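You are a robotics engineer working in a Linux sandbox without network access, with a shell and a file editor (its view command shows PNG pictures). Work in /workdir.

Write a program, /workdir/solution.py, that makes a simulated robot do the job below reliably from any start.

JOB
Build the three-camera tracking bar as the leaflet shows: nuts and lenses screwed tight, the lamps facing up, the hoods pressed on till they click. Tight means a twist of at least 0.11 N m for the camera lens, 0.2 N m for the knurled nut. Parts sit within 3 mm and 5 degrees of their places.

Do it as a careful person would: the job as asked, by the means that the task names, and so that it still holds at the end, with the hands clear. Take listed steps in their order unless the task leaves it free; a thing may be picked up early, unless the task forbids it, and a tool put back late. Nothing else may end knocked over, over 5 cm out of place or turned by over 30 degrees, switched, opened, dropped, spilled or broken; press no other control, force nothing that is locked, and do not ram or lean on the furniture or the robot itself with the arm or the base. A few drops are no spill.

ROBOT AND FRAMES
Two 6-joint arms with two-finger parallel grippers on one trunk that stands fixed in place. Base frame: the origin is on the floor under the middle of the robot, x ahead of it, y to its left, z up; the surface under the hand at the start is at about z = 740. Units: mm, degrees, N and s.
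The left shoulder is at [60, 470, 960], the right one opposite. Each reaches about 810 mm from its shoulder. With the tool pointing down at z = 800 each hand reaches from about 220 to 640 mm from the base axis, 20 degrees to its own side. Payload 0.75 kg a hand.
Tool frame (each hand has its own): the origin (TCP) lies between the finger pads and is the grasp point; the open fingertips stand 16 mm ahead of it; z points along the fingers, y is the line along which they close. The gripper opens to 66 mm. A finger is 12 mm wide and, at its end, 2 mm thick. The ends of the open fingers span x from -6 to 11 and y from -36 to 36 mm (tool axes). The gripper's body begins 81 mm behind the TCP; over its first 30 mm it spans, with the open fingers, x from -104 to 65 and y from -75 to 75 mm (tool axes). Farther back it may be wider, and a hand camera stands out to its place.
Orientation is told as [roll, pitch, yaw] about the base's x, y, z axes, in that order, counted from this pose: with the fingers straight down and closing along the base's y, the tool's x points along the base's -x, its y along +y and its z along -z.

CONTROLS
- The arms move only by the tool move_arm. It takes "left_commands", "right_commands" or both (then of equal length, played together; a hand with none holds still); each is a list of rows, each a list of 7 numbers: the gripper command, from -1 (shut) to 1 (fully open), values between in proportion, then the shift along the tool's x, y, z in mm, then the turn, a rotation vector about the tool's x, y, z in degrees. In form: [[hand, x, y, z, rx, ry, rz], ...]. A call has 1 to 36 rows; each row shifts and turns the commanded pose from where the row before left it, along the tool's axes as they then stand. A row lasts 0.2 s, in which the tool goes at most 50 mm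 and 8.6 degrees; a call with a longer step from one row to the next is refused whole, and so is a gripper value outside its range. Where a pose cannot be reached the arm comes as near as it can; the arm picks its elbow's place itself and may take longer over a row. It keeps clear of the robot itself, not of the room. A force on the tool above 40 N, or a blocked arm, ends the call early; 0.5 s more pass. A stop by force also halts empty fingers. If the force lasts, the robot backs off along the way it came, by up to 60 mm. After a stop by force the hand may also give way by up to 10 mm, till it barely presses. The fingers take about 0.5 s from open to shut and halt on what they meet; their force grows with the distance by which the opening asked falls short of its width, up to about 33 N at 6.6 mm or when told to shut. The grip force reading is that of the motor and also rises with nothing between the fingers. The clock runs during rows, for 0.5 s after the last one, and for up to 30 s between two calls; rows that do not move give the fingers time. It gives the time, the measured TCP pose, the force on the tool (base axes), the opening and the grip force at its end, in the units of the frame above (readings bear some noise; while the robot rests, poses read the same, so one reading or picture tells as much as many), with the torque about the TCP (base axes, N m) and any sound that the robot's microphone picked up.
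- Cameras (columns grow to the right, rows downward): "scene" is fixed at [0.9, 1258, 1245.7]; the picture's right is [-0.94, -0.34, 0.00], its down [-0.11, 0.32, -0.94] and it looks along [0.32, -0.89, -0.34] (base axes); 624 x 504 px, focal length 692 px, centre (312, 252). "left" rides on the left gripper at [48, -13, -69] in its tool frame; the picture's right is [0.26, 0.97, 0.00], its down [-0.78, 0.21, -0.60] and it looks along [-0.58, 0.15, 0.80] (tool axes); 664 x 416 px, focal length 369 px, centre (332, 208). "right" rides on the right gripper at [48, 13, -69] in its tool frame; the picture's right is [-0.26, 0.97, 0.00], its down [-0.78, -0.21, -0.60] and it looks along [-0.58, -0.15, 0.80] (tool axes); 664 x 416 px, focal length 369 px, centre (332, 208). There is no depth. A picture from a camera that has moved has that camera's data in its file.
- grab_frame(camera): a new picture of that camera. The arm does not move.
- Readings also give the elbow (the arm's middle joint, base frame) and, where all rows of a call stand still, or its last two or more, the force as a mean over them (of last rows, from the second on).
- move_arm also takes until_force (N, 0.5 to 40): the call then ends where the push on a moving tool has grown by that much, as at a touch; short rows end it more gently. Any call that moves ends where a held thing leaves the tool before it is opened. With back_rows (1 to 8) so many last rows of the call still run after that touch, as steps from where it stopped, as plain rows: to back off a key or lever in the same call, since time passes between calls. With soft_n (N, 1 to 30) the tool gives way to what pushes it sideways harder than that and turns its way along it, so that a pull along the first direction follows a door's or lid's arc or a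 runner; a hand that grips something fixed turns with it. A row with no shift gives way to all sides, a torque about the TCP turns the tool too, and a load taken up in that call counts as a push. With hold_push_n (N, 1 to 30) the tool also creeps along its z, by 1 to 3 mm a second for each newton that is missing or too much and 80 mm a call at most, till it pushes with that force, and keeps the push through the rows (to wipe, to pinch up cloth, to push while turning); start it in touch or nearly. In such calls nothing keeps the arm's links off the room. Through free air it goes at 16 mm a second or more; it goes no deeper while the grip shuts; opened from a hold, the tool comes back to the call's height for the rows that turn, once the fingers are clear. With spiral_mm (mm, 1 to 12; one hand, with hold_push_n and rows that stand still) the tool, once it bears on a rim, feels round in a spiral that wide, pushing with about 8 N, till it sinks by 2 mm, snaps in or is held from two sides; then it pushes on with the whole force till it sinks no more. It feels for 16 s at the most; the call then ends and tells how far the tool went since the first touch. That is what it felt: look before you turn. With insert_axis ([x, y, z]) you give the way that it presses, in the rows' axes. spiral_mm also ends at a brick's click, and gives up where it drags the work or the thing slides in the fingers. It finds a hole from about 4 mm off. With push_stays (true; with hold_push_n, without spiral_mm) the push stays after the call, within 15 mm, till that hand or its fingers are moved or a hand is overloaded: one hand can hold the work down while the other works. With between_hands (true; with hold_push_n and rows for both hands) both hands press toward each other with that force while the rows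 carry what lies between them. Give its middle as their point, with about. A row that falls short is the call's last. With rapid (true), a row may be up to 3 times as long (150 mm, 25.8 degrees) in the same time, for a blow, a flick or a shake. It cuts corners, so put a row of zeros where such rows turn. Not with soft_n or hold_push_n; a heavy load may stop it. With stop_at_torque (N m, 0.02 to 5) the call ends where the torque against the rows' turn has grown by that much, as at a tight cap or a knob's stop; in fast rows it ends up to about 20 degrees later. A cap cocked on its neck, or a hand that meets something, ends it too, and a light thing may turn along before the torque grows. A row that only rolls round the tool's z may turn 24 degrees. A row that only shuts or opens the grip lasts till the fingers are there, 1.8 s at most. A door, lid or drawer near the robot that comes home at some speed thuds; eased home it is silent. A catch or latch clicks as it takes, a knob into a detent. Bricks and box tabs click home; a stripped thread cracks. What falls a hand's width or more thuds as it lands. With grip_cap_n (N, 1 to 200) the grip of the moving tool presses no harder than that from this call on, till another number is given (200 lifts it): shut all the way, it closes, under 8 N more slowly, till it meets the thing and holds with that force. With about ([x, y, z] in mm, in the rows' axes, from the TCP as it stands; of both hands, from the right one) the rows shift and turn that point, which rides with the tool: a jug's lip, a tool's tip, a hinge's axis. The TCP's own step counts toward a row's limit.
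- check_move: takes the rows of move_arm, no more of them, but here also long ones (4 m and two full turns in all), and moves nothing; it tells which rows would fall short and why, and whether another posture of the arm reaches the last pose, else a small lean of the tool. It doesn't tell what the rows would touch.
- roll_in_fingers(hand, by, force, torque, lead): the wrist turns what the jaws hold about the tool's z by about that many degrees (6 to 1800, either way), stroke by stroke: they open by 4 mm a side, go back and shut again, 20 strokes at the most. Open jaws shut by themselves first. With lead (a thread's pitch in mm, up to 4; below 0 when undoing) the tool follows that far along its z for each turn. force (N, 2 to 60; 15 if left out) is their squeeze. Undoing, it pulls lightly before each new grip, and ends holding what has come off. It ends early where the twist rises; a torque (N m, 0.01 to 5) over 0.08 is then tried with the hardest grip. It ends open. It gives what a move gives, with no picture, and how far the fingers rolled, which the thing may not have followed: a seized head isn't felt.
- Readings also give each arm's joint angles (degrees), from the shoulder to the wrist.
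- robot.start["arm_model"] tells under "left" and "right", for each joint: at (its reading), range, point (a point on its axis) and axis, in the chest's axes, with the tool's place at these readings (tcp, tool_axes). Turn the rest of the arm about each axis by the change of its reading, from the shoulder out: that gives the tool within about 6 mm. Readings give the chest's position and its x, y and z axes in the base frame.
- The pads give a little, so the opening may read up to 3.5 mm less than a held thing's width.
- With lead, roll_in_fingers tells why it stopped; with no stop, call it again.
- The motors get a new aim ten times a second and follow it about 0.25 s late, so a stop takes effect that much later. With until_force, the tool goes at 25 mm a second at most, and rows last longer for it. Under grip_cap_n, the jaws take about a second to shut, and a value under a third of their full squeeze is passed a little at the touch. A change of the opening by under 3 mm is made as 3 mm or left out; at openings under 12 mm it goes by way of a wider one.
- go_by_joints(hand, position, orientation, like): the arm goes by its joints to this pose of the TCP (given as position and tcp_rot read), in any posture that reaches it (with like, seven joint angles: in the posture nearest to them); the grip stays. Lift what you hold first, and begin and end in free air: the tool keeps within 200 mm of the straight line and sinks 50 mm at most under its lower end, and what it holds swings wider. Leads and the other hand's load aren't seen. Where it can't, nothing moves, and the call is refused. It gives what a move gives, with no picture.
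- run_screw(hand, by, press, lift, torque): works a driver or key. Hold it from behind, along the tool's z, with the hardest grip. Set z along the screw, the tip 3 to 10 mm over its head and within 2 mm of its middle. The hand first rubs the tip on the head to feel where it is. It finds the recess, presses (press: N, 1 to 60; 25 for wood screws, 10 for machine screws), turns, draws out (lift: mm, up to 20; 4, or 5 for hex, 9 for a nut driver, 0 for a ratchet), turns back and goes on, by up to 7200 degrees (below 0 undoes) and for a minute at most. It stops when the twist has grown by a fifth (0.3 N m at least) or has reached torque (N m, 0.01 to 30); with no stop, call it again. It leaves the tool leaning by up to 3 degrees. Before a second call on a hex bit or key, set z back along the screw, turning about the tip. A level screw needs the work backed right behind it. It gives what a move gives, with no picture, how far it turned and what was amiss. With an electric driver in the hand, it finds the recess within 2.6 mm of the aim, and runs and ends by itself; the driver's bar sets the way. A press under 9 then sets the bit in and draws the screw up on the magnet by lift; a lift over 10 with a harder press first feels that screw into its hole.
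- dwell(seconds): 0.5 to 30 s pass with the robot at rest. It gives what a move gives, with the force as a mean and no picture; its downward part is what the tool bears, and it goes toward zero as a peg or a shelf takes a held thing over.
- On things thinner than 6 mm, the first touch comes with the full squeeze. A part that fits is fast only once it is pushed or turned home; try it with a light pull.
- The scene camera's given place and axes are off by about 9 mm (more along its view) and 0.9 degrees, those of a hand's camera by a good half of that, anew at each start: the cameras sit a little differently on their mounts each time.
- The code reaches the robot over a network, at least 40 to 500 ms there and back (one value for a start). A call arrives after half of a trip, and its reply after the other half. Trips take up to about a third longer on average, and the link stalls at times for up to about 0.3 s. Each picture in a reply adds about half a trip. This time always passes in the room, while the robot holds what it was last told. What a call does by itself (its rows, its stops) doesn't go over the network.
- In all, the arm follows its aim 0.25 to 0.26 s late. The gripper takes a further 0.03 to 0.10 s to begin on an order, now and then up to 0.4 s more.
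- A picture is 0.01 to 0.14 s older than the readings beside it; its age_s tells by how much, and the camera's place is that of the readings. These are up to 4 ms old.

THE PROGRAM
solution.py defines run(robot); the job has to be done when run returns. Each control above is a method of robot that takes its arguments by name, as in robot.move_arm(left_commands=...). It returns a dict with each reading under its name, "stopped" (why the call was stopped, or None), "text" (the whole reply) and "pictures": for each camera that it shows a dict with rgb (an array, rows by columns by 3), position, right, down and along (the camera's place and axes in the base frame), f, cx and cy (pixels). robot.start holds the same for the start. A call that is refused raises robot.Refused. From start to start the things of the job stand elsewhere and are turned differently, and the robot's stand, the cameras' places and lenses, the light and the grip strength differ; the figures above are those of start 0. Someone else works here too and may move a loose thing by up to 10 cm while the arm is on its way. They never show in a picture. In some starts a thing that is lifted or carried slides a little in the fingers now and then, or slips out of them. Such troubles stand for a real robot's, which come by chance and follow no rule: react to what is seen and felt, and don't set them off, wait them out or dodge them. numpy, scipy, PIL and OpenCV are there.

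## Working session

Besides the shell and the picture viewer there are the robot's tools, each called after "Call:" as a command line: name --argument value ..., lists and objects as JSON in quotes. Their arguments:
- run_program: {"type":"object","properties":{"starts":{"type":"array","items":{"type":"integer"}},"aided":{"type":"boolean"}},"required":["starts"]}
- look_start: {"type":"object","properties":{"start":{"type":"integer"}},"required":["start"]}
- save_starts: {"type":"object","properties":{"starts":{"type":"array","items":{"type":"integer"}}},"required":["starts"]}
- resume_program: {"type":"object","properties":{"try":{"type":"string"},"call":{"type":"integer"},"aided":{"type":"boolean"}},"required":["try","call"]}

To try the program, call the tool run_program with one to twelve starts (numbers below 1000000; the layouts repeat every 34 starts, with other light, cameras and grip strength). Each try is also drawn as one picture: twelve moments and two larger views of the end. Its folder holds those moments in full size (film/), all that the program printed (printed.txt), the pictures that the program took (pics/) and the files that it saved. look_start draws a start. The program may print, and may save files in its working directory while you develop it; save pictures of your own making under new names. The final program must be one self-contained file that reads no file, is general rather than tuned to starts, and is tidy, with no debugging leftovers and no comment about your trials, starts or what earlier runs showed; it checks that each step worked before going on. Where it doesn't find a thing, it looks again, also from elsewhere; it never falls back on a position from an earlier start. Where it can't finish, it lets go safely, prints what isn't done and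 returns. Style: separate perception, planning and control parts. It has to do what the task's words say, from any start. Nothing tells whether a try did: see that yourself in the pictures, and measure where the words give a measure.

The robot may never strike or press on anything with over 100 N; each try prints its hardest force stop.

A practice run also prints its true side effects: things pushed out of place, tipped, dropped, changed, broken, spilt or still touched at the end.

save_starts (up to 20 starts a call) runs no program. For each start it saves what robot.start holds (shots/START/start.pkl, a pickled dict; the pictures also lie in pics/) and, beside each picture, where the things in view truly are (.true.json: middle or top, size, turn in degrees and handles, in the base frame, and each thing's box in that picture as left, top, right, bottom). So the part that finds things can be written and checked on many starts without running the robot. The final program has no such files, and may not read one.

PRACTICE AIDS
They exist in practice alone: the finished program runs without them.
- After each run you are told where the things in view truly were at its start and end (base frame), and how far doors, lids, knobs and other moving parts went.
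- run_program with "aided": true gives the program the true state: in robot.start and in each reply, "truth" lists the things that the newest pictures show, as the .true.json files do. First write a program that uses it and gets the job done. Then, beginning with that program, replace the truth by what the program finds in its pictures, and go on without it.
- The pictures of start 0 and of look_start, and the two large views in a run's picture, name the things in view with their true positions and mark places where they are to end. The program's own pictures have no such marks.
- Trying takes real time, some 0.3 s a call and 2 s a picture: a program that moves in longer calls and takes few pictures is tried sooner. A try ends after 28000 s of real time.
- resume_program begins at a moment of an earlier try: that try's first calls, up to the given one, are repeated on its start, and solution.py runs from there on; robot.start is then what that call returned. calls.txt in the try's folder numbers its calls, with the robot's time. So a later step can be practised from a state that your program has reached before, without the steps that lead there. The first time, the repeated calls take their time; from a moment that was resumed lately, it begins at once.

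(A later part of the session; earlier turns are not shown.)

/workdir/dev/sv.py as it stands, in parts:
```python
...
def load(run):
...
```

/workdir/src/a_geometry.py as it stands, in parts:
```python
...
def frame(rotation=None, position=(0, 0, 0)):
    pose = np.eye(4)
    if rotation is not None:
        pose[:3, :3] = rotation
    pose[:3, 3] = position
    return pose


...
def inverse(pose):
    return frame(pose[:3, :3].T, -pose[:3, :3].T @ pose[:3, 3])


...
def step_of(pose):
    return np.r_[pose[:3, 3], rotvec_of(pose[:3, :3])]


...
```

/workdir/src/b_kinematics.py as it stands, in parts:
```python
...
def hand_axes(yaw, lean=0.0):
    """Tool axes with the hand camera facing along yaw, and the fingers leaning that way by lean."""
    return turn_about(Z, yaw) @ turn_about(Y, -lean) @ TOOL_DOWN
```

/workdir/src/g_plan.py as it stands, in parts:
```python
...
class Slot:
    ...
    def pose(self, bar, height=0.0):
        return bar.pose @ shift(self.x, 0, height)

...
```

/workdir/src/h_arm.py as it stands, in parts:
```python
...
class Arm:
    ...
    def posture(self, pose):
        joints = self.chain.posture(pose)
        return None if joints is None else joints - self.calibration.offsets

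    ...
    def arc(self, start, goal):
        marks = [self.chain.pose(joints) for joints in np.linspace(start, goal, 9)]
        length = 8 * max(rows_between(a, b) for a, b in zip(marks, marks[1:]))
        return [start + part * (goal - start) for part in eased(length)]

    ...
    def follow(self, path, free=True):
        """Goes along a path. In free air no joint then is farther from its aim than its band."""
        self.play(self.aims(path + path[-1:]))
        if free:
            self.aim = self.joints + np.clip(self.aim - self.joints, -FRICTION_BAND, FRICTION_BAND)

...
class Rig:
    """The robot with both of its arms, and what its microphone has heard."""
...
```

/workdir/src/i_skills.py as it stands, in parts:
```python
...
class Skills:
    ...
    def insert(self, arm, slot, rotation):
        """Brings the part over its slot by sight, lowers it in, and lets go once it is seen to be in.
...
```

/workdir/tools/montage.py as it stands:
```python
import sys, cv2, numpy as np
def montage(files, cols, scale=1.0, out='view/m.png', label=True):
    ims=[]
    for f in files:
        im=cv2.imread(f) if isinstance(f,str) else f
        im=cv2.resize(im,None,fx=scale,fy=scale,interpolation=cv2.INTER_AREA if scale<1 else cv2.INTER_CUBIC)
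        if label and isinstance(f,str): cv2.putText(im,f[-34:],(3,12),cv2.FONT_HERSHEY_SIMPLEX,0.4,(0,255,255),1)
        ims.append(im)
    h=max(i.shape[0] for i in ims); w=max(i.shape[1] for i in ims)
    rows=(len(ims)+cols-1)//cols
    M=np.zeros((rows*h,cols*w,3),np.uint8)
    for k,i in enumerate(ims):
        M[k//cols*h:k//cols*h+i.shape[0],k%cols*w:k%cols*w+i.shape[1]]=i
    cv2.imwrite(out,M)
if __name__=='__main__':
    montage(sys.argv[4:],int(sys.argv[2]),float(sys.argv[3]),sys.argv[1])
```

```bash
cd /workdir && awk '$1>=494 && $1<=506' runs/031_start0/joints.txt | cut -c1-250; awk '$1>=586 && $1<=607' runs/031_start0/joints.txt | cut -c1-250; sed -n '497,503p' runs/031_start0/calls.txt | cut -c1-400; python - <<'E'
import pickle
s=pickle.load(open('shots/0/start.pkl','rb'))
print(s['arm_model']['left']); print(s['arm_model']['right'])
E
```

```text
494 l make.take.settle                 n4 q [ 62.84  40.52  95.05 -29.02  63.25 -45.46] lead [ 0.23 -0.58 -0.14 -0.4   0.06  0.28] p [320.7 150.4 761.4] F [ 1.3 -2.6 -4.3] o 42.0
495 l make.take.settle                 n4 q [ 62.87  40.53  94.99 -29.59  63.77 -45.45] lead [ 0.2  -0.59 -0.07  0.14 -0.01  0.19] p [322.  151.7 762.8] F [-0.3  1.8 -3.2] o 42.0
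496 l make.take.close                  n5 q [ 62.87  40.54  94.87 -29.52  63.89 -45.43] lead [ 0.19 -0.61  0.04  0.01 -0.13  0.08] p [322.  151.4 763.1] F [ 1.5 -1.5  0.4] o 27.0
497 l make.make.glide                  n7 q [ 62.85  37.16  95.1  -28.69  67.07 -47.19] lead [ 0.21 -1.12  0.31  0.07  0.09 -0.33] p [321.3 152.9 789.4] F [ 2.5 -4.2 -5.5] o 27.0
498 l put_down.travel.go               n31 q [ 77.1   30.37 111.23 -76.8   37.84 118.94] lead [ 0.47  3.54 -0.48 -3.37 -0.69  4.63] p [280.   41.2 812.7] F [-0.4  5.9  3.6] o 27.0
500 l make.put_down.glide              n13 q [ 77.1   30.38 111.21 -76.86  37.76 118.99] lead [ 0.64  7.46 -0.87 -7.83 -0.98 10.43] p [279.9  40.8 812.7] F [-0.5  6.2  3.5] o 27.0
501 l put_down.press.ease_to           n5 q [ 76.94  25.7  111.27 -69.55  39.18 109.57] lead [ 0.15  5.69  0.54 -7.04 -1.64  9.41] p [279.3  45.  842.1] F [ 0.7 -8.2 -5.5] o 27.0
502 l put_down.let_go.relax            n2 q [ 76.88  20.52 110.66 -62.51  41.84 100.05] lead [ 0.06  5.18  0.61 -7.04 -2.67  9.52] p [278.9  48.8 878.6] F [-0.2  0.1 -5.5] o 27.0
503 l put_down.let_go.open_to          n3 q [ 76.89  20.47 110.71 -62.01  41.9   99.88] lead [ 0.05  5.23  0.56 -7.54 -2.72  9.69] p [278.2  49.7 878. ] F [-1.   2.2  0. ] o 45.9
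504 l put_down.let_go.glide            n7 q [ 80.8    9.45 109.82 -52.3   51.    88.6 ] lead [ 0.5   4.25  3.26 -5.03 -4.24  8.35] p [250.2  60.5 955.7] F [ 0.8 -5.1 -2.3] o 45.9
506 l view.travel.go                   n18 q [ 57.72  25.8   70.04  -5.85  97.06 -27.29] lead [-0.15  1.37 -0.11 -0.5  -0.08 -0.23] p [311.4 109.  980.1] F [-6.1 10.4 -2.5] o 66.0
586 l make.take.settle                 n4 q [ 8.33 60.64 52.98 -1.25 96.61 -3.87] lead [ 0.13 -0.53  0.18  0.1   0.12 -0.23] p [521.8 406.3 762. ] F [10.3 -1.8 -5.3] o 42.0
587 l make.take.close                  n5 q [ 8.33 60.59 53.04 -1.26 96.7  -3.87] lead [ 0.13 -0.48  0.12  0.09 -0.06 -0.1 ] p [521.4 406.4 762.4] F [ 5.7 -0.8 -0.9] o 27.0
588 l make.make.glide                  n7 q [ 8.43 57.3  53.73 -1.23 99.4  -3.83] lead [ 0.03 -0.51 -0.05  0.03  0.22 -0.2 ] p [520.2 405.6 791.7] F [ 9.7 -0.3 -5.8] o 27.0
589 l put_down.travel.go               n31 q [ 77.82  28.95 111.52 -75.56  39.5  116.93] lead [-0.17  4.94 -0.75 -4.57 -2.3   6.68] p [277.5  42.7 823.3] F [-0.8 -1.7  4.8] o 27.0
591 l make.put_down.glide              n15 q [ 77.81  28.96 111.61 -75.95  39.36 117.22] lead [-0.45  8.55 -1.   -8.45 -2.43 12.12] p [277.5  42.4 823.2] F [-1.3 -0.8  6.3] o 27.0
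592 l put_down.press.ease_to           n5 q [ 78.03  23.81 111.56 -67.41  42.84 104.82] lead [-0.22  6.15  0.65 -8.26 -3.7  12.4 ] p [276.2  52.  856.2] F [ 2.  -3.7 -5.3] o 26.7
593 l put_down.let_go.relax            n2 q [ 78.39  18.58 110.19 -60.57  47.8   93.86] lead [-0.35  5.23  1.37 -6.84 -4.95 10.96] p [275.6  58.3 897.1] F [ 1.   0.8 -6.5] o 26.7
594 l put_down.let_go.open_to          n3 q [ 78.41  18.59 110.03 -59.82  48.03  93.47] lead [-0.38  5.22  1.53 -7.59 -5.19 11.35] p [274.8  58.9 896.7] F [-1.   4.2 -0.3] o 45.9
595 l put_down.let_go.glide            n7 q [ 83.83   9.1  107.41 -51.86  60.18  82.32] lead [-0.67  3.45  3.99 -3.75 -6.75  8.67] p [239.9  69.6 973.3] F [ 0.2  0.1 -4.8] o 45.9
597 l take.travel.go                   n33 q [ -32.58    4.02  170.7   138.84   40.43 -171.92] lead [ -4.19  11.77  -1.18   6.77   8.59 -14.1 ] p [291.9 516.8 813.9] F [ 0.4 -1.1  4.8] o 51.9
599 l make.make.take                   n15 q [ -32.53    4.66  170.72  139.32   40.96 -172.39] lead [  3.51  22.4   -9.28  13.37  11.17 -14.98] p [291.8 516.4 812.7] F [ 0.8 -3.   4.4] o 41.7
600 l make.take.settle                 n14 q [ -31.92    9.14  168.79  142.3    42.57 -175.24] lead [ 2.42 14.65 -6.01  8.38  7.89 -9.89] p [299.7 521.7 803.6] F [-4.2 -0.9  5.1] o 41.7
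601 l make.take.settle                 n12 q [ -31.67   10.31  167.81  142.41   42.83 -175.22] lead [  2.26  14.15  -5.32   8.73   7.87 -10.34] p [304.3 523.1 801.6] F [-3.3 -0.9  5.1] o 41.7
602 l make.take.settle                 n11 q [ -31.64   11.36  166.9   142.59   43.03 -175.46] lead [  2.27  13.28  -4.55   8.57   7.71 -10.09] p [308.4 525.5 799.7] F [-3.  -2.5  4.3] o 41.7
603 l make.take.settle                 n11 q [ -31.57   11.86  165.78  141.08   42.37 -174.83] lead [  2.21  12.94  -3.57  10.1    8.4  -10.77] p [312.6 525.7 798.3] F [-4.  -3.5  2.4] o 41.7
604 l make.take.close                  n5 q [ -31.57   12.21  165.72  141.78   42.79 -175.04] lead [ 0.33  0.27 -0.3  -0.62 -0.39  0.12] p [313.4 526.9 798. ] F [-1.2 -1.9  4.7] o 0.0
605 l take.let_go.relax                n2 q [ -32.02   12.16  165.72  141.62   42.96 -175.02] lead [ 0.45  0.05 -0.01  0.16 -0.17 -0.02] p [313.4 528.5 798.6] F [ 0.  -2.8  1.2] o 0.0
606 l take.let_go.open_to              n3 q [ -32.31   12.3   165.66  142.     42.8  -175.18] lead [ 0.74 -0.09  0.06 -0.22 -0.01  0.14] p [312.9 530.8 797.8] F [-2.   1.5 -4.8] o 45.9
607 l take.let_go.glide                n7 q [ -43.06   -4.12  170.5   121.02   37.08 -161.2 ] lead [ 0.6  -0.79  0.25 -0.91 -1.08  1.63] p [282.4 536.4 831.7] F [ 3.5  2.  -5. ] o 45.9
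497 968.4 s move_arm
498 974.8 s move_arm
499 974.9 s grab_frame
500 976.7 s move_arm
501 978.4 s move_arm
502 979.5 s move_arm
503 981.8 s move_arm
{'at': [35.96, 10.37, 0.0, 87.6, 0.05, 83.3, 35.75], 'range': [[-175.0, 175.0], [-104.0, 70.0], [0.0, 0.0], [2.0, 178.0], [-175.0, 175.0], [-105.0, 126.0], [-175.0, 175.0]], 'point': [[60.0, 470.0, -48.0], [60.0, 470.0, 0.0], [60.0, 470.0, 0.0], [151.1, 403.9, 284.4], [311.4, 287.6, 256.7], [391.6, 229.4, 242.8], [389.7, 230.7, 138.1]], 'axis': [[0.0, 0.0, -1.0], [0.5873, 0.8094, 0.0], [0.0, 0.0, 0.0], [0.5873, 0.8094, 0.0], [-0.8016, 0.5816, 0.1386], [0.5872, 0.8095, -0.0008], [0.0185, -0.0124, 0.9998]], 'slides': [False, False, False, False, False, False, False], 'tcp': [388.0, 231.9, 43.1], 'tool_axes': [[-0.9998, 0.0028, 0.0177], [0.003, 0.9999, 0.0123], [-0.0177, 0.0124, -0.9998]]}
{'at': [62.98, 32.78, 0.0, 43.5, 0.08, 104.97, 62.44], 'range': [[-175.0, 175.0], [-104.0, 70.0], [0.0, 0.0], [2.0, 178.0], [-175.0, 175.0], [-105.0, 126.0], [-175.0, 175.0]], 'point': [[60.0, -470.0, -48.1], [60.0, -470.0, 0.0], [60.0, -470.0, 0.0], [156.5, -280.7, 220.0], [244.8, -107.6, 267.4], [288.9, -21.1, 291.2], [287.8, -23.1, 186.5]], 'axis': [[0.0, 0.0, 1.0], [-0.8909, 0.4543, 0.0], [0.0, 0.0, 0.0], [-0.8909, 0.4543, 0.0], [0.4413, 0.8654, 0.2373], [-0.891, 0.454, 0.0013], [-0.011, -0.0188, -0.9998]], 'slides': [False, False, False, False, False, False, False], 'tcp': [286.8, -24.8, 91.5], 'tool_axes': [[-0.9999, -0.0089, 0.0104], [-0.0091, 0.9998, -0.0187], [-0.0102, -0.0188, -0.9998]]}
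```

View /workdir/start0/pics/000_scene.png

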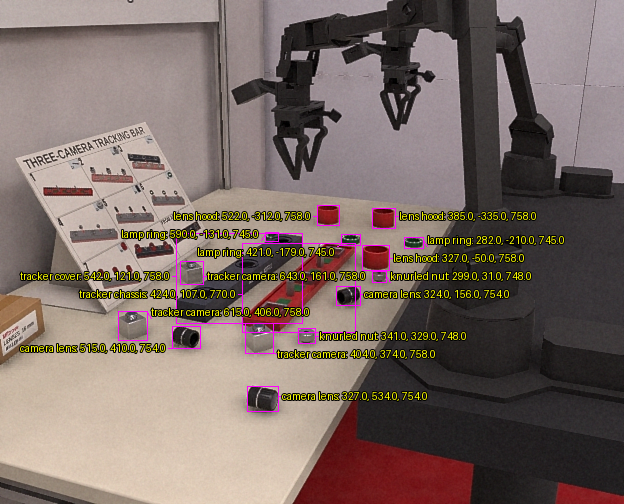

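```bash
cd /workdir && cat > solution.py <<'E'
import sys;sys.path.insert(0,'/workdir/src')
from j_job import *
import pickle
np.set_printoptions(precision=1,suppress=True,linewidth=220)
def run(robot):
    f=open('out.txt','w')
    def say(*a): print(*a,file=f,flush=True)
    rig=Rig(robot);res=[]
    def rows(arm,poses):
        out=[];b=arm.chain.pose(arm.aim)
        for p in poses:
            s=step_of(inverse(b)@p);out.append([1,*s[:3],*np.degrees(s[3:])]);b=p
        return out
    L,R=rig.arms
    for a in rig.arms: a.follow(a.arc(a.joints,a.posture(frame(hand_axes(0),(380,300*a.sign,930)))))
    first=True
    for y,z,yaw,lean in [(40,760,-20,45),(40,760,0,45),(40,760,-60,45),(40,790,0,45),(40,820,0,45),(40,850,0,45),(40,760,0,30),(40,760,0,0),(40,760,-90,0),(40,760,-150,0),(40,760,-150,-30),(40,760,0,-30),(200,760,0,45),(300,760,0,45),(470,760,0,45),(560,760,0,45),(470,760,0,30),(470,760,0,0),(470,760,0,-30),(470,760,150,-30),(470,760,90,45),(470,760,-90,45),(300,760,-90,45),(300,760,90,45)]:
        poses=[frame(hand_axes(yaw,lean),(x,y,z)) for x in np.arange(450,120,-10)]
        r=robot.check_move(left_commands=rows(L,poses))
        say((y,z,yaw,lean),r['text'][:700]);
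        if first: say({k:v for k,v in r.items() if k not in('pictures','truth')})
        first=False
    L.follow(L.arc(L.joints,L.posture(frame(hand_axes(-20,45),(281,40,870)))))
    r=robot.move_arm(left_commands=rows(L,[frame(hand_axes(-20,45),(281,40,z)) for z in range(860,775,-10)]));say(r['text']);say(list(r))
    r=robot.move_arm(left_commands=[[1,0,0,0,0,0,0]]*3);say(r['text'])
    r=robot.move_arm(left_commands=[[1,0,0,-10,0,0,0]]*3);say(r['text'])
E
```

```text
(no output)
```

Call:
run_program --starts '[0]' --aided true

```text
start 0: the program ran to its end; ended at 17 s after 30 calls; force stops 0; side effects: none; picture: runs/032_start0/film.png
truly, at the start (base frame, mm): tracker chassis middle [424.0, 107.0, 770.0], turned -91.0 degrees; tracker cover middle [542.0, 121.0, 758.0], turned 87.0 degrees; tracker camera middle [404.0, 374.0, 758.0], turned -39.0 degrees; lamp ring middle [590.0, -131.0, 745.0], turned 26.0 degrees; tracker camera middle [615.0, 406.0, 758.0], turned -26.0 degrees; lamp ring middle [282.0, -210.0, 745.0], turned 139.0 degrees; tracker camera middle [643.0, 161.0, 758.0], turned 141.0 degrees; lamp ring middle [421.0, -179.0, 745.0], turned -154.0 degrees; camera lens middle [515.0, 410.0, 754.0], turned -10.0 degrees; lens hood middle [327.0, -50.0, 758.0], turned 59.0 degrees; camera lens middle [327.0, 534.0, 754.0], turned 178.0 degrees; lens hood middle [522.0, -312.0, 758.0], turned 26.0 degrees; camera lens middle [324.0, 156.0, 754.0], turned -124.0 degrees; lens hood middle [385.0, -335.0, 758.0], turned -90.0 degrees; knurled nut middle [299.0, 31.0, 748.0], turned 46.0 degrees; knurled nut middle [341.0, 329.0, 748.0], turned -160.0 degrees
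truly, at the end (base frame, mm): tracker chassis middle [424.0, 107.0, 770.0], turned -91.0 degrees; tracker cover middle [542.0, 121.0, 758.0], turned 87.0 degrees; tracker camera middle [404.0, 374.0, 758.0], turned -39.0 degrees; lamp ring middle [590.0, -131.0, 745.0], turned 26.0 degrees; tracker camera middle [615.0, 406.0, 758.0], turned -26.0 degrees; lamp ring middle [282.0, -210.0, 745.0], turned 139.0 degrees; tracker camera middle [643.0, 161.0, 758.0], turned 141.0 degrees; lamp ring middle [421.0, -179.0, 745.0], turned -154.0 degrees; camera lens middle [515.0, 410.0, 754.0], turned -10.0 degrees; lens hood middle [327.0, -50.0, 758.0], turned 59.0 degrees; camera lens middle [327.0, 534.0, 754.0], turned 178.0 degrees; lens hood middle [522.0, -312.0, 758.0], turned 26.0 degrees; camera lens middle [324.0, 156.0, 754.0], turned -124.0 degrees; lens hood middle [385.0, -335.0, 758.0], turned -90.0 degrees; knurled nut middle [299.0, 31.0, 748.0], turned 46.0 degrees; knurled nut middle [341.0, 329.0, 748.0], turned -160.0 degrees
```

```bash
cd /workdir && cat runs/032_start0/out.txt | cut -c1-900
```

```text
(40, 760, -20, 45) left hand would fall short: row 17, 18, 19, 20, 21, 22, 23, 24, 25, 26, 27, 28, 29, 30, 31, 32, 33 (row 17: the arm would meet the robot's body; short by 4.0 mm and 0.0 degrees; no clear posture reaches the last pose from here)
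{'stopped': None, 'text': "left hand would fall short: row 17, 18, 19, 20, 21, 22, 23, 24, 25, 26, 27, 28, 29, 30, 31, 32, 33 (row 17: the arm would meet the robot's body; short by 4.0 mm and 0.0 degrees; no clear posture reaches the last pose from here)", 'left hand would fall short': "row 17, 18, 19, 20, 21, 22, 23, 24, 25, 26, 27, 28, 29, 30, 31, 32, 33 (row 17: the arm would meet the robot's body; short by 4.0 mm and 0.0 degrees; no clear posture reaches the last pose from here)"}
(40, 760, 0, 45) left hand would fall short: row 18, 19, 20, 21, 22, 23, 24, 25, 26, 27, 28, 29, 30, 31, 32, 33 (row 18: the arm would meet the robot's body; short by 11.0 mm and 0.0 degrees; no clear posture reaches the last pose from here)
(40, 760, -60, 45) left hand would fall short: row 14, 15, 17, 18, 19, 20, 21, 22, 23, 24, 25, 26, 27, 28, 29, 30, 31, 32, 33 (row 14: joint 6 at its end (1 is at the shoulder); short by 6.0 mm and 1.0 degrees; no clear posture reaches the last pose from here)
(40, 790, 0, 45) left hand would fall short: row 19, 20, 21, 22, 23, 24, 25, 26, 27, 28, 29, 30, 31, 32, 33 (row 19: the arm would meet the robot's body; short by 8.0 mm and 0.0 degrees; no clear posture reaches the last pose from here)
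(40, 820, 0, 45) left hand would fall short: row 20, 21, 22, 23, 24, 25, 26, 27, 28, 29, 30, 31, 32, 33 (row 20: the arm would meet the robot's body; short by 5.0 mm and 0.0 degrees; no clear posture reaches the last pose from here)
(40, 850, 0, 45) left hand would fall short: row 30, 31, 32, 33 (row 30: the arm would meet the robot's body; short by 8.0 mm and 0.0 degrees; no clear posture reaches the last pose from here; it does with the tool turned by [0.0, -15.0, 0.0] degrees about the base axes)
(40, 760, 0, 30) left hand would fall short: row 20, 21, 22, 23, 24, 25, 26, 27, 28, 29, 30, 31, 32, 33 (row 20: the arm would meet the robot's body; short by 11.0 mm and 0.0 degrees; no clear posture reaches the last pose from here)
(40, 760, 0, 0) left hand would fall short: row 24, 25, 26, 27, 28, 29, 30, 31, 32, 33 (row 24: the arm would meet the robot's body; short by 9.0 mm and 0.0 degrees; no clear posture reaches the last pose from here)
(40, 760, -90, 0) left hand would fall short: row 23, 24, 25, 26, 27, 28, 29, 30, 31, 32, 33 (row 23: the arm would meet the robot's body; short by 4.0 mm and 0.0 degrees; no clear posture reaches the last pose from here)
(40, 760, -150, 0) left hand would fall short: row 24, 25, 26, 27, 28, 29, 30, 31, 32, 33 (row 24: the arm would meet the robot's body; short by 8.0 mm and 0.0 degrees; no clear posture reaches the last pose from here)
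(40, 760, -150, -30) left hand would fall short: row 15, 16, 17, 18, 19, 20, 21, 22, 23, 24, 25, 26, 27, 28, 29, 30, 31, 32, 33 (row 15: the arm would meet the robot's body; short by 9.0 mm and 0.0 degrees; no clear posture reaches the last pose from here)
(40, 760, 0, -30) left hand would fall short: row 1, 2, 3, 4, 5, 6, 7, 8, 28, 29, 30, 31, 32, 33 (row 1: joint 2 at its end (1 is at the shoulder); short by 58.0 mm and 5.0 degrees; no clear posture reaches the last pose from here)
(200, 760, 0, 45) left hand would fall short: row 17, 18, 19, 20, 21, 22, 23, 24, 25, 26, 27, 28, 29, 30, 31, 32, 33 (row 17: the arm would meet the robot's body; short by 10.0 mm and 0.0 degrees; no clear posture reaches the last pose from here)
(300, 760, 0, 45) left hand would fall short: row 16, 17, 18, 19, 20, 21, 22, 23, 24, 25, 26, 27, 28, 29, 30, 31, 32, 33 (row 16: joint 6 at its end (1 is at the shoulder); short by 11.0 mm and 0.0 degrees; no clear posture reaches the last pose from here)
(470, 760, 0, 45) left hand would fall short: row 1, 2, 3, 4, 5, 6, 7, 8, 9, 10, 11, 12, 13, 14, 15, 16, 17, 18, 19, 20, 21, 22, 23, 24, 25, 26, 27, 28, 29, 30, 31, 32, 33 (row 1: the arm can't take that pose from this posture; short by 81.0 mm and 15.0 degrees; no clear posture reaches the last pose from here)
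(560, 760, 0, 45) left hand would fall short: row 1, 2, 3, 4, 5, 6, 7, 8, 9, 10, 11, 12, 13, 14, 15, 16, 17, 18, 19, 20, 21, 22, 23, 24, 25, 26, 27, 28, 29, 30, 31, 32, 33 (row 1: the arm can't take that pose from this posture; short by 110.0 mm and 16.0 degrees; no clear posture reaches the last pose from here)
(470, 760, 0, 30) left hand would fall short: row 1, 2, 3, 4, 5, 6, 7, 8, 9, 10, 11, 12, 13, 20, 21, 22, 23, 24, 25, 26, 27, 28, 29, 30, 31, 32, 33 (row 1: the arm can't take that pose from this posture; short by 29.0 mm and 4.0 degrees; no clear posture reaches the last pose from here)
(470, 760, 0, 0) left hand would fall short: row 24, 25, 26, 27, 28, 29, 30, 31, 32, 33 (row 24: the arm would meet the robot's body; short by 12.0 mm and 0.0 degrees; no clear posture reaches the last pose from here)
(470, 760, 0, -30) left hand would fall short: row 29, 30, 31, 32, 33 (row 29: the arm would meet the robot's body; short by 11.0 mm and 0.0 degrees; no clear posture reaches the last pose from here)
(470, 760, 150, -30) left hand would fall short: row 15, 16, 17, 18, 19, 20, 21, 22, 23, 24, 25, 26, 27, 28, 29, 30, 31, 32, 33 (row 15: the arm would meet the robot's body; short by 6.0 mm and 0.0 degrees; no clear posture reaches the last pose from here)
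(470, 760, 90, 45) left hand would fall short: row 22, 23, 24, 25, 26, 27, 28, 29, 30, 31, 32, 33 (row 22: the arm would meet the robot's body; short by 8.0 mm and 0.0 degrees; no clear posture reaches the last pose from here)
(470, 760, -90, 45) left hand would fall short: row 22, 23, 24, 25, 26, 27, 28, 29, 30, 31, 32, 33 (row 22: the arm would meet the robot's body; short by 8.0 mm and 0.0 degrees; no clear posture reaches the last pose from here)
(300, 760, -90, 45) left hand would fall short: row 21, 22, 23, 24, 25, 26, 27, 28, 29, 30, 31, 32, 33 (row 21: joint 6 at its end (1 is at the shoulder); short by 11.0 mm and 0.0 degrees; no clear posture reaches the last pose from here)
(300, 760, 90, 45) left hand would fall short: row 22, 23, 24, 25, 26, 27, 28, 29, 30, 31, 32, 33 (row 22: the arm would meet the robot's body; short by 9.0 mm and 0.0 degrees; no clear posture reaches the last pose from here)
t: 14.7
left_position: [281.7, 40.5, 811.5]
left_tcp_rot: [-0.1, -45.2, -19.8]
left_ft_force: [0.8, -1.9, 3.6]
left_moment: [0.12, -0.02, 0.06]
left_opening: 66.0
left_finger_force: 0.0
left_joint angles: [76.9, 30.8, 0.0, 110.8, -77.2, 37.6, 121.4]
left_elbow: [106.0, 271.1, 1187.0]
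left hand out of reach, approached as far as the arm can: row 7 (row 7: the arm would meet the robot's body; short by 9.0 mm and 0.0 degrees)
right_position: [378.6, -299.5, 928.3]
right_tcp_rot: [0.5, 0.4, -0.3]
right_ft_force: [4.7, 3.5, -0.5]
right_moment: [-0.1, 0.05, -0.02]
right_opening: 66.0
right_finger_force: 0.0
right_joint angles: [27.8, 5.7, 0.0, 108.8, 0.7, 65.7, 27.8]
right_elbow: [139.3, -428.0, 1252.8]
left joints allow a turn about the tool's z of: [20.0, 0.0]
chest position: [-0.0, -0.0, 959.9]
chest axes: [[1.0, 0.0, 0.0], [0.0, 1.0, 0.0], [0.0, 0.0, 1.0]]
['stopped', 'text', 't', 'left_position', 'left_tcp_rot', 'left_ft_force', 'left_moment', 'left_opening', 'left_finger_force', 'left_joint angles', 'left_elbow', 'left hand out of reach, approached as far as the arm can', 'right_position', 'right_tcp_rot', 'right_ft_force', 'right_moment', 'right_opening', 'right_finger_force', 'right_joint angles', 'right_elbow', "left joints allow a turn about the tool's z of", 'chest position', 'chest axes', 'truth', 'pictures']
t: 16.0
left_position: [281.7, 40.6, 811.3]
left_tcp_rot: [-0.1, -45.2, -19.9]
left_ft_force: [-0.3, -1.4, 2.7]
left_mean force: [0.06, -1.15, 3.38]
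left_moment: [0.09, -0.01, 0.03]
left_opening: 66.0
left_finger_force: 0.0
left_joint angles: [76.9, 30.8, 0.0, 110.8, -77.2, 37.6, 121.4]
left_elbow: [106.0, 270.0, 1187.0]
right_position: [378.5, -299.5, 928.3]
right_tcp_rot: [0.5, 0.4, -0.3]
right_ft_force: [4.0, 2.2, -0.6]
right_mean force: [4.75, 2.6, -0.67]
right_moment: [-0.08, 0.05, -0.07]
right_opening: 66.0
right_finger_force: 0.2
right_joint angles: [27.8, 5.7, 0.0, 108.8, 0.7, 65.7, 27.8]
right_elbow: [139.3, -428.0, 1252.8]
left joints allow a turn about the tool's z of: [20.0, 0.0]
chest position: [-0.0, -0.0, 959.9]
chest axes: [[1.0, 0.0, 0.0], [0.0, 1.0, 0.0], [0.0, 0.0, 1.0]]
t: 16.9
left_position: [281.6, 40.8, 811.1]
left_tcp_rot: [0.0, -45.2, -19.9]
left_ft_force: [1.1, -1.3, 2.5]
left_moment: [0.08, -0.02, 0.02]
left_opening: 66.0
left_finger_force: 0.1
left_joint angles: [76.9, 30.8, 0.0, 110.8, -77.2, 37.6, 121.4]
left_elbow: [106.0, 270.0, 1187.0]
left hand out of reach, approached as far as the arm can: row 1 (row 1: the arm would meet the robot's body; short by 10.0 mm and 0.0 degrees)
right_position: [378.5, -299.6, 928.4]
right_tcp_rot: [0.5, 0.4, -0.3]
right_ft_force: [3.9, 3.2, -1.3]
right_moment: [-0.04, 0.07, -0.09]
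right_opening: 66.0
right_finger_force: 0.1
right_joint angles: [27.8, 5.7, 0.0, 108.9, 0.7, 65.7, 27.8]
right_elbow: [138.9, -429.0, 1253.1]
left joints allow a turn about the tool's z of: [20.0, 0.0]
chest position: [-0.0, -0.0, 959.9]
chest axes: [[1.0, 0.0, 0.0], [0.0, 1.0, 0.0], [0.0, 0.0, 1.0]]
```

```bash
cd /workdir && awk '$1>=396 && $1<=490' runs/031_start0/joints.txt | cut -c1-220 | sed 's/fasten.screw.//; s/  */ /g'
```

```text
397 l advance.fasten.glide n9 q [37.19 29.37 98.71 -0.13 52.06 -1.87] lead [ 0.22 0.67 0.53 0.07 -0.16 0.63] p [407.6 206.2 807.5] F [ 1.9 -0.6 2.9] o 45.6
398 l roll_to n8 q [ 37.27 29.55 98.74 -0.19 52.13 159.85] lead [ 0.15 0.44 0.33 0.14 -0.1 0.15] p [406.5 206.5 806. ] F [0.6 0.2 1.5] o 45.6
400 l settle n4 q [ 37.24 29.58 98.82 -0.35 51.76 159.82] lead [ 0.17 0.4 -0.08 -0.13 -0.34 0.08] p [407.4 206.6 805.4] F [-3.3 2.4 2. ] o 45.6
401 l settle n4 q [ 36.89 29.96 98.17 -0.02 51.92 159.27] lead [-0.18 0.57 -0.66 0.08 0.47 0.06] p [410.7 206.3 805.2] F [-7.9 4.3 1.9] o 45.6
402 l settle n4 q [ 36.81 30. 97.96 0.47 51.92 158.79] lead [-0.1 0.54 -0.15 -0.08 -0.32 0.19] p [411.3 204.9 805.8] F [-6.1 4.6 1.2] o 45.6
403 l close n5 q [ 37.06 30.13 97.74 0.4 51.88 159.08] lead [-0.35 0.41 0.07 -0.01 0.01 -0.19] p [411.3 202.8 805.7] F [-5.2 2.9 1.4] o 25.2
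404 l screw.press.ease_to n5 q [ 37.02 30.21 97.59 0.47 52.07 158.8 ] lead [ 0.03 0.91 0.72 -0.08 -0.19 0.28] p [411.4 202.8 805.7] F [-4.7 3.4 6.1] o 25.2
405 l roll_to n21 q [ 36.83 30.31 98.03 0.22 51.54 -159.64] lead [ 0.23 0.8 0.29 0.17 0.34 -0.36] p [411.6 205.3 803.1] F [-2.1 2. 3.3] o 25.5
406 l relax n2 q [ 36.77 30.35 97.97 0.39 51.61 -159.8 ] lead [ 0.06 -0.04 0.05 -0.16 -0.07 0.16] p [411.6 205.3 803. ] F [-3.4 1.7 -1.9] o 25.5
407 l open_to n3 q [ 36.79 30.33 98.02 0.39 51.59 -159.79] lead [ 0.04 -0.02 0.01 -0.16 -0.05 0.14] p [411.4 205.3 803. ] F [-1.4 1.2 0.2] o 46.5
408 l roll_to n15 q [ 36.83 30.39 97.89 0.29 51.11 159.71] lead [ 0. -0.07 0.14 -0.07 0.43 0.29] p [413.3 203.9 803.1] F [ 1.6 -0.9 -0.8] o 46.5
409 l settle n4 q [ 36.85 30.1 97.79 0.24 51.59 159.86] lead [ 0.46 -0.69 -0.42 -0.24 0.7 0.23] p [413.1 204. 805.7] F [ 0.6 0.4 -4.7] o 46.5
410 l settle n4 q [ 36.92 30.07 97.28 0.23 52.44 159.84] lead [ 0.26 -0.59 0.15 0.3 -0.3 -0.29] p [413.2 203.3 808. ] F [ 2.8 -2.5 -3.2] o 46.5
411 l settle n4 q [ 37.11 30.02 97.28 0.17 52.9 159.97] lead [ 0.06 -0.54 0.15 0.18 0.21 -0.26] p [411.2 203.1 808.4] F [ 4.4 -2.1 -4.4] o 46.5
412 l close n5 q [ 37.07 30.01 97.3 0.4 53.28 159.7 ] lead [ 0.11 -0.53 0.13 -0.14 -0.35 0.17] p [409.9 203.7 808.4] F [ 3.2 -1.7 0. ] o 26.1
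413 l screw.press.ease_to n5 q [ 37.05 30.02 97.29 0.4 53.28 159.68] lead [ 0.02 0.98 0.58 -0. -0.01 0.02] p [410. 203.8 808.4] F [ 2. -0.3 5. ] o 26.1
414 l roll_to n21 q [ 36.86 30.25 97.18 0.38 53.36 -159.71] lead [ 0.22 0.75 0.69 0.02 -0.09 -0.29] p [410.8 205.1 807.1] F [-0.4 0.4 2.3] o 26.1
415 l relax n2 q [ 36.85 30.3 97.07 0.46 53.62 -159.96] lead [ 0.01 -0.05 0.12 -0.08 -0.25 0.25] p [410.5 205.1 807.2] F [-4.5 4.3 -0.1] o 26.1
416 l open_to n3 q [ 36.83 30.33 97.12 0.54 53.73 -160.13] lead [ 0.02 -0.08 0.07 -0.16 -0.37 0.42] p [409.8 205.5 806.8] F [-2.3 0.4 -0.4] o 46.2
417 l roll_to n15 q [ 36.9 30.32 97.02 0.41 53.79 159.32] lead [-0.04 -0.08 0.16 -0.03 -0.42 0.68] p [410.1 205.2 807.2] F [-2. 1.2 -1.5] o 46.2
418 l settle n4 q [ 36.88 30.29 96.95 0.5 54.25 159.25] lead [-0.02 -0.04 0.24 -0.23 -0.73 0.2 ] p [409.2 205.7 807.8] F [-2.2 0.5 -0.7] o 46.2
419 l settle n4 q [ 36.92 30.3 96.92 0.35 53.47 159.37] lead [-0.06 -0.05 0.27 -0.01 0.25 0.03] p [411.6 204.1 807.8] F [ 1.3 -0.5 -0.9] o 46.2
420 l settle n4 q [ 36.9 30.3 96.92 0.33 53.78 159.37] lead [-0.04 -0.05 0.26 -0.11 -0.07 0.14] p [410.8 204.9 807.8] F [-0.2 0.4 -1.4] o 46.2
421 l close n5 q [ 37.16 30.27 96.86 0.26 53.75 159.37] lead [-0.3 -0.02 0.32 -0.01 0.01 0.09] p [410.2 203.1 808.3] F [-3.3 2.1 0.1] o 25.5
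422 l screw.press.ease_to n5 q [ 37.15 30.29 96.84 0.26 53.74 159.37] lead [ 0.01 0.96 0.59 -0. -0. 0.01] p [410.3 203.1 808.2] F [-4.3 4.4 6. ] o 25.5
423 l roll_to n21 q [ 36.97 30.59 96.96 0.11 53.54 -159.83] lead [ 0.19 0.66 0.48 0.15 0.2 -0.17] p [410.7 205. 805.4] F [-4. 3.5 2.6] o 25.5
424 l relax n2 q [ 36.98 30.59 96.96 0.11 53.54 -159.93] lead [-0. -0. 0. 0. -0. 0.1] p [410.7 205. 805.4] F [-2.5 1.8 0.3] o 25.5
425 l open_to n3 q [ 36.98 30.61 96.87 0.11 53.6 -159.92] lead [-0.01 -0.02 0.08 0. -0.06 0.09] p [410.9 204.8 805.6] F [-3.2 2.1 -0.8] o 46.5
426 l roll_to n15 q [ 37. 30.61 96.69 0.07 53.4 159.22] lead [-0.02 -0.02 0.26 0.04 0.13 0.78] p [412.4 203.7 806.3] F [ 2.1 0.2 -0.1] o 46.5
428 l settle n4 q [ 37.22 30.5 96.66 0.05 53.01 159.25] lead [ 0.1 -1.01 1.1 0.06 -0.33 0.07] p [412.8 201.2 807.3] F [ 8. -5.7 -3.4] o 46.5
429 l settle n4 q [ 37.23 30.24 97. -0.4 53.33 159.23] lead [ 0.1 -0.36 0.02 -0.13 0.51 0.58] p [411.5 203.8 807.9] F [ 7.5 -5.2 -3.8] o 46.5
430 l settle n4 q [ 37.21 30.16 97.08 -0.61 53.8 159.83] lead [ 0.12 -0.28 -0.07 -0. -0.3 -0.01] p [410.4 205.6 808.2] F [ 2.8 -1.9 -2.3] o 46.5
431 l close n5 q [ 37.4 30.11 97.11 -0.6 53.83 160.22] lead [-0.07 -0.23 -0.09 -0.01 -0.06 -0.39] p [409.4 204.5 808.5] F [ 1.3 -0.9 0. ] o 26.1
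432 l screw.press.ease_to n5 q [ 37.4 29.99 97.34 -0.64 53.49 160.24] lead [-0. 1.1 0.34 0.04 0.33 -0.02] p [409.4 204.6 808.4] F [ 2.6 -1. 5.5] o 26.1
433 l roll_to n22 q [ 37.32 30.06 97.58 -0.74 53.06 -159.47] lead [ 0.07 1.03 0.1 0.14 0.76 -0.53] p [409.7 205.4 806.9] F [ 3.1 -1.7 1.8] o 26.1
434 l relax n2 q [ 37.34 30.04 97.63 -0.78 52.93 -159.42] lead [-0.02 0.02 -0.05 0.04 0.13 -0.05] p [409.8 205.3 806.8] F [ 6.1 -4.7 0.3] o 26.1
435 l open_to n3 q [ 37.35 30.03 97.65 -0.78 52.92 -159.41] lead [-0.03 0.03 -0.08 0.04 0.14 -0.05] p [409.7 205.3 806.8] F [-1.7 0.4 0.5] o 46.2
436 l roll_to n15 q [ 37.34 29.98 97.75 -0.48 52.71 159.59] lead [-0.02 0.08 -0.17 -0.26 0.34 0.41] p [409.4 204.6 806.8] F [ 3.7 -2.8 -1.8] o 46.2
437 l settle n4 q [ 37.33 30.02 97.67 -0.79 52.55 159.98] lead [-0.01 0.04 -0.09 -0.1 -0.25 -0.08] p [410.7 204.7 806.8] F [ 0.9 -0.4 -1.1] o 46.2
438 l close n5 q [ 37.53 29.88 97.95 -0.69 51.91 160.02] lead [-0.21 0.18 -0.37 -0.18 0.61 -0.13] p [410.2 202.8 806.7] F [ 6.7 -5.6 -0.4] o 25.5
439 l screw.press.ease_to n5 q [ 37.55 29.78 98.16 -0.72 51.58 160.06] lead [-0.01 1.09 0.36 0.04 0.34 -0.04] p [410.2 202.8 806.6] F [-2.3 1.6 6.3] o 25.5
440 l roll_to n22 q [ 37.29 29.9 98.51 -0.89 50.83 -159.89] lead [ 0.25 0.97 0.01 0.21 1.09 -0.11] p [411.6 204.7 804.3] F [-0.3 2. 1.2] o 25.5
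441 l relax n2 q [ 37.29 29.93 98.48 -0.89 50.83 -159.88] lead [-0. -0.03 0.04 0. -0. -0. ] p [411.7 204.6 804.2] F [ 4.9 -2.7 0.2] o 25.5
442 l open_to n3 q [ 37.29 29.92 98.47 -0.89 50.85 -159.88] lead [-0. -0.02 0.04 -0. -0.02 -0. ] p [411.7 204.6 804.3] F [-0.5 0.2 -0.2] o 46.5
443 l roll_to n15 q [ 37.29 29.87 98.59 -1. 50.77 159.78] lead [-0. 0.03 -0.08 0.11 0.06 0.22] p [411.6 205.1 804.2] F [ 2.9 -2. -2.1] o 46.5
444 l settle n4 q [ 37.14 29.85 98.27 -0.41 51.59 159.45] lead [-0.41 0.74 -0.89 0.37 0.73 -0.56] p [410.8 205.2 805.6] F [-6.1 3.4 0.1] o 46.5
445 l settle n4 q [ 37.09 29.86 98.21 -0.05 51.75 159.08] lead [-0.28 0.61 -0.3 -0.2 -0.39 0.05] p [410.3 204.8 805.8] F [-5.4 2.4 -0.7] o 46.5
446 l settle n4 q [ 37.01 29.86 98.16 -0.05 51.8 159.1 ] lead [-0.2 0.61 -0.25 -0.19 -0.32 0.02] p [410.8 205.2 806. ] F [-3.7 3. 0.3] o 46.5
447 l close n5 q [ 37.15 29.88 98.04 0.13 51.54 159.03] lead [-0.35 0.6 -0.13 -0.26 0.24 0.09] p [411.2 202.9 806.4] F [-4.8 2.1 -0.6] o 25.5
448 l screw.press.ease_to n5 q [ 37.14 29.89 98.01 0.13 51.55 159.03] lead [ 0.01 0.98 0.6 -0. -0. 0.01] p [411.3 202.9 806.4] F [ 1.4 -1. 6.8] o 25.5
449 l roll_to n21 q [ 36.79 29.95 98.31 0.24 51.08 -159.59] lead [ 0.36 0.91 0.3 -0.11 0.46 -0.41] p [412.3 205.1 804.7] F [ 2.3 -1.7 4. ] o 25.5
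450 l relax n2 q [ 36.8 29.94 98.33 0.24 51.07 -159.79] lead [-0.01 0.01 -0.02 -0. 0.01 0.2 ] p [412.2 205.1 804.7] F [-5.1 4.5 -4.6] o 25.5
451 l open_to n3 q [ 36.77 29.9 98.34 0.47 50.72 -159.86] lead [ 0.02 0.05 -0.03 -0.23 0.36 0.27] p [413. 204. 805.] F [-0.5 -0.5 -1.4] o 46.5
452 l roll_to n15 q [ 36.79 29.87 98.22 0.28 50.76 159.28] lead [ 0. 0.08 0.09 -0.04 0.32 0.72] p [413.8 203.9 805.7] F [ 1.4 -0.2 -2.1] o 46.5
454 l settle n4 q [ 36.78 29.86 98.18 0.4 51.7 159.3 ] lead [ 0.02 0.09 0.01 0.3 0.09 -0.22] p [411.3 205.5 805.9] F [-2.4 2.1 -2.4] o 46.5
455 l settle n4 q [ 36.78 29.88 98.13 0.61 51.58 159.27] lead [ 0.01 0.07 0.06 0.01 -0.18 -0.12] p [411.5 204.6 806. ] F [-0.7 0.8 -2.4] o 46.5
456 l close n5 q [ 36.91 29.85 98.15 0.79 51.23 158.88] lead [-0.11 0.1 0.04 -0.17 0.32 0.29] p [411.6 202.7 806.2] F [-1.5 -0.2 -0.6] o 25.2
457 l screw.press.ease_to n5 q [ 36.89 29.87 98.14 0.84 51.11 158.83] lead [ 0.02 0.96 0.58 -0.05 0.13 0.05] p [411.9 202.5 806. ] F [-5.2 3.8 4.5] o 25.2
458 l roll_to n21 q [ 36.17 29.9 98.47 0.42 50.49 -128.23] lead [ 0.73 0.94 0.26 0.36 0.75 -31.77] p [415.8 207.8 804.5] F [ 1.7 -0.4 0. ] o 24.6
459 l relax n2 q [ 36.18 29.9 98.47 0.42 50.49 -127.92] lead [-0. 0. -0. 0.01 0. -0.31] p [415.8 207.8 804.5] F [ 3. -0.5 0.4] o 24.6
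460 l open_to n3 q [ 36.19 29.89 98.48 0.44 50.62 -127.93] lead [-0.01 0.01 -0.01 -0.01 -0.13 -0.3 ] p [415.3 208. 804.5] F [ 1. -0.7 -0.7] o 46.5
461 l roll_to n14 q [ 36.16 29.9 98.46 0.66 50.81 160.01] lead [ 0.01 0. 0. -0.23 -0.32 -0.01] p [414.6 208.1 804.5] F [-1.9 2.6 -1.3] o 46.5
463 l settle n4 q [ 36.77 29.87 98.02 0.38 52.16 160.9 ] lead [ 0.37 0.02 -0.85 -0.36 0.28 0.12] p [410.9 205.9 806.5] F [-4.7 4.4 -1.5] o 46.5
464 l settle n4 q [ 36.92 29.92 97.24 0.35 52.36 161.08] lead [ 0.18 -0.03 0.43 0.21 -0.64 -0.49] p [413.8 202.4 809.4] F [-2.1 1.6 1.2] o 46.5
465 l settle n4 q [ 36.92 29.93 97.24 0.43 52.47 160.73] lead [ 0.18 -0.04 0.35 -0.4 0.58 0.24] p [413.3 202.5 809.3] F [ 2.1 -1.6 -1.5] o 46.5
466 l screw.tighten.roll_to n2 q [ 36.93 29.91 97.25 0.11 53.15 156.63] lead [ 0.17 -0.02 0.34 0.24 -0.65 -0.63] p [411.9 204.6 809.4] F [-2.2 2.2 -1.4] o 46.5
467 l screw.tighten.roll_to n2 q [ 36.92 29.92 97.19 0.15 52.67 152.2 ] lead [ 0.18 -0.03 0.41 0.2 -0.17 -0.2 ] p [413.5 203.3 809.6] F [ 0. 0.2 -0.5] o 46.5
468 l screw.tighten.roll_to n2 q [ 36.94 29.88 97.25 -0.03 52.91 148.62] lead [ 0.16 0.01 0.34 0.38 -0.41 -0.62] p [412.8 204.3 809.6] F [-0.5 0.2 -1. ] o 46.5
469 l screw.tighten.roll_to n2 q [ 36.93 29.85 97.28 0.11 52.74 144.42] lead [ 0.18 0.03 0.31 0.23 -0.24 -0.42] p [413. 203.8 809.7] F [ 0.8 -1.4 -0.2] o 46.5
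470 l screw.tighten.roll_to n2 q [ 36.93 29.87 97.25 0.23 52.97 140.15] lead [ 0.18 0.02 0.35 0.11 -0.47 -0.15] p [412.3 203.9 809.7] F [-2.3 1.6 -0.3] o 46.5
471 l screw.tighten.roll_to n2 q [ 36.93 29.89 97.19 0.05 53.02 136.86] lead [ 0.17 -0. 0.4 0.3 -0.52 -0.86] p [412.7 204.2 809.8] F [-2.9 3.5 -0.3] o 46.5
472 l screw.tighten.roll_to n2 q [ 36.93 29.89 97.19 0.05 52.88 132.57] lead [ 0.17 -0. 0.41 0.3 -0.38 -0.57] p [413.1 203.9 809.8] F [-1.7 0.6 0.3] o 46.5
473 l screw.tighten.roll_to n2 q [ 36.96 29.9 97.15 0.15 52.86 128.33] lead [ 0.14 -0.01 0.45 0.2 -0.36 -0.33] p [413.1 203.3 809.9] F [-2.1 2.1 -0.9] o 46.5
474 l screw.tighten.roll_to n3 q [ 36.97 29.89 97.15 0.1 53.04 159.77] lead [ 0.13 0. 0.45 0.25 -0.55 0.23] p [412.6 203.7 810. ] F [-1.4 2. 0.2] o 46.5
475 l screw.tighten.close n5 q [ 37.06 29.85 97.17 0.26 53. 159.87] lead [ 0.04 0.04 0.43 0.09 -0.5 0.13] p [412. 202.7 810.2] F [-3.2 3.3 0.9] o 25.2
476 l tighten.press.ease_to n5 q [ 37.06 29.9 97.07 0.22 53.14 159.89] lead [ 0. 1.06 0.75 0.04 -0.14 -0.02] p [412.1 202.8 810.2] F [-2.6 2.3 8.2] o 25.2
477 l screw.tighten.roll_to n2 q [ 37.09 29.91 97.05 0.21 53.16 156.93] lead [-0.03 1.05 0.77 0.05 -0.15 -0.93] p [412. 202.6 810.2] F [-3.9 1.2 7.9] o 25.2
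478 l screw.tighten.roll_to n2 q [ 37.17 29.97 96.99 0.2 53.17 153.02] lead [-0.11 0.99 0.83 0.06 -0.17 -1.02] p [411.8 202. 810. ] F [-2.4 0.2 6. ] o 24.9
479 l screw.tighten.roll_to n2 q [ 37.27 30.04 96.84 0.25 53.18 148.89] lead [-0.21 0.92 0.98 0.01 -0.17 -0.89] p [411.8 200.8 810.1] F [-2.9 0.4 7.9] o 24.3
480 l screw.tighten.roll_to n2 q [ 37.36 30.01 96.9 0.21 53.02 145.1 ] lead [-0.3 0.95 0.92 0.05 -0.02 -1.1 ] p [411.6 200.2 810.1] F [ 1.5 -2.9 7.2] o 24.0
481 l screw.tighten.roll_to n2 q [ 37.4 30.03 96.89 0.29 52.95 141.19] lead [-0.34 0.94 0.93 -0.04 0.06 -1.19] p [411.5 199.6 810. ] F [ 1.5 -3.2 7.5] o 24.0
482 l screw.tighten.roll_to n2 q [ 37.44 30.03 96.91 0.39 52.87 137.17] lead [-0.38 0.93 0.91 -0.13 0.14 -1.17] p [411.3 199.1 809.9] F [ 1.7 -4.2 5.6] o 23.7
483 l screw.tighten.roll_to n2 q [ 37.45 29.98 97.01 0.5 52.78 133.32] lead [-0.39 0.99 0.81 -0.24 0.23 -1.32] p [410.9 198.9 809.9] F [-0.6 -2.8 7.8] o 23.7
484 l screw.tighten.roll_to n2 q [ 37.68 30.03 96.9 0.52 52.86 128.63] lead [-0.62 0.93 0.91 -0.26 0.15 -0.63] p [410. 197.3 809.9] F [ 0.7 -3.8 5.9] o 22.2
485 l fasten.let_go.relax n2 q [ 37.73 30.05 96.85 0.42 52.96 128.64] lead [-0.05 -0.02 0.06 0.1 -0.1 -0.01] p [409.9 197.2 810. ] F [-3.1 3.1 -1.9] o 22.2
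486 l fasten.let_go.open_to n3 q [ 37.75 30.06 96.83 0.4 53.11 128.67] lead [-0.07 -0.03 0.07 0.12 -0.25 -0.04] p [409.5 197.4 810. ] F [-0.9 0.9 0.4] o 46.2
487 l fasten.let_go.glide n7 q [ 37.71 25.63 94.59 0.24 60.12 128.65] lead [-0.06 -0.88 -0.13 0.21 -0.29 0. ] p [409.7 198.1 854.1] F [-0.9 1.6 -4.3] o 46.2
489 l take.travel.go n36 q [ 65.51 37.59 91.13 -27.99 70.44 -46.46] lead [ 0.29 0.64 0.72 0.8 -0.48 -0.53] p [311.6 129.6 802. ] F [ 0.8 -1.8 2.8] o 52.2
```

```bash
cd /workdir && python tools/montage.py view/m.png 3 0.9 runs/031_start0/d0396.jpg runs/031_start0/d0399.jpg runs/031_start0/d0427.jpg runs/031_start0/d0453.jpg runs/031_start0/d0462.jpg runs/031_start0/d0488.jpg
```

```text
(no output)
```

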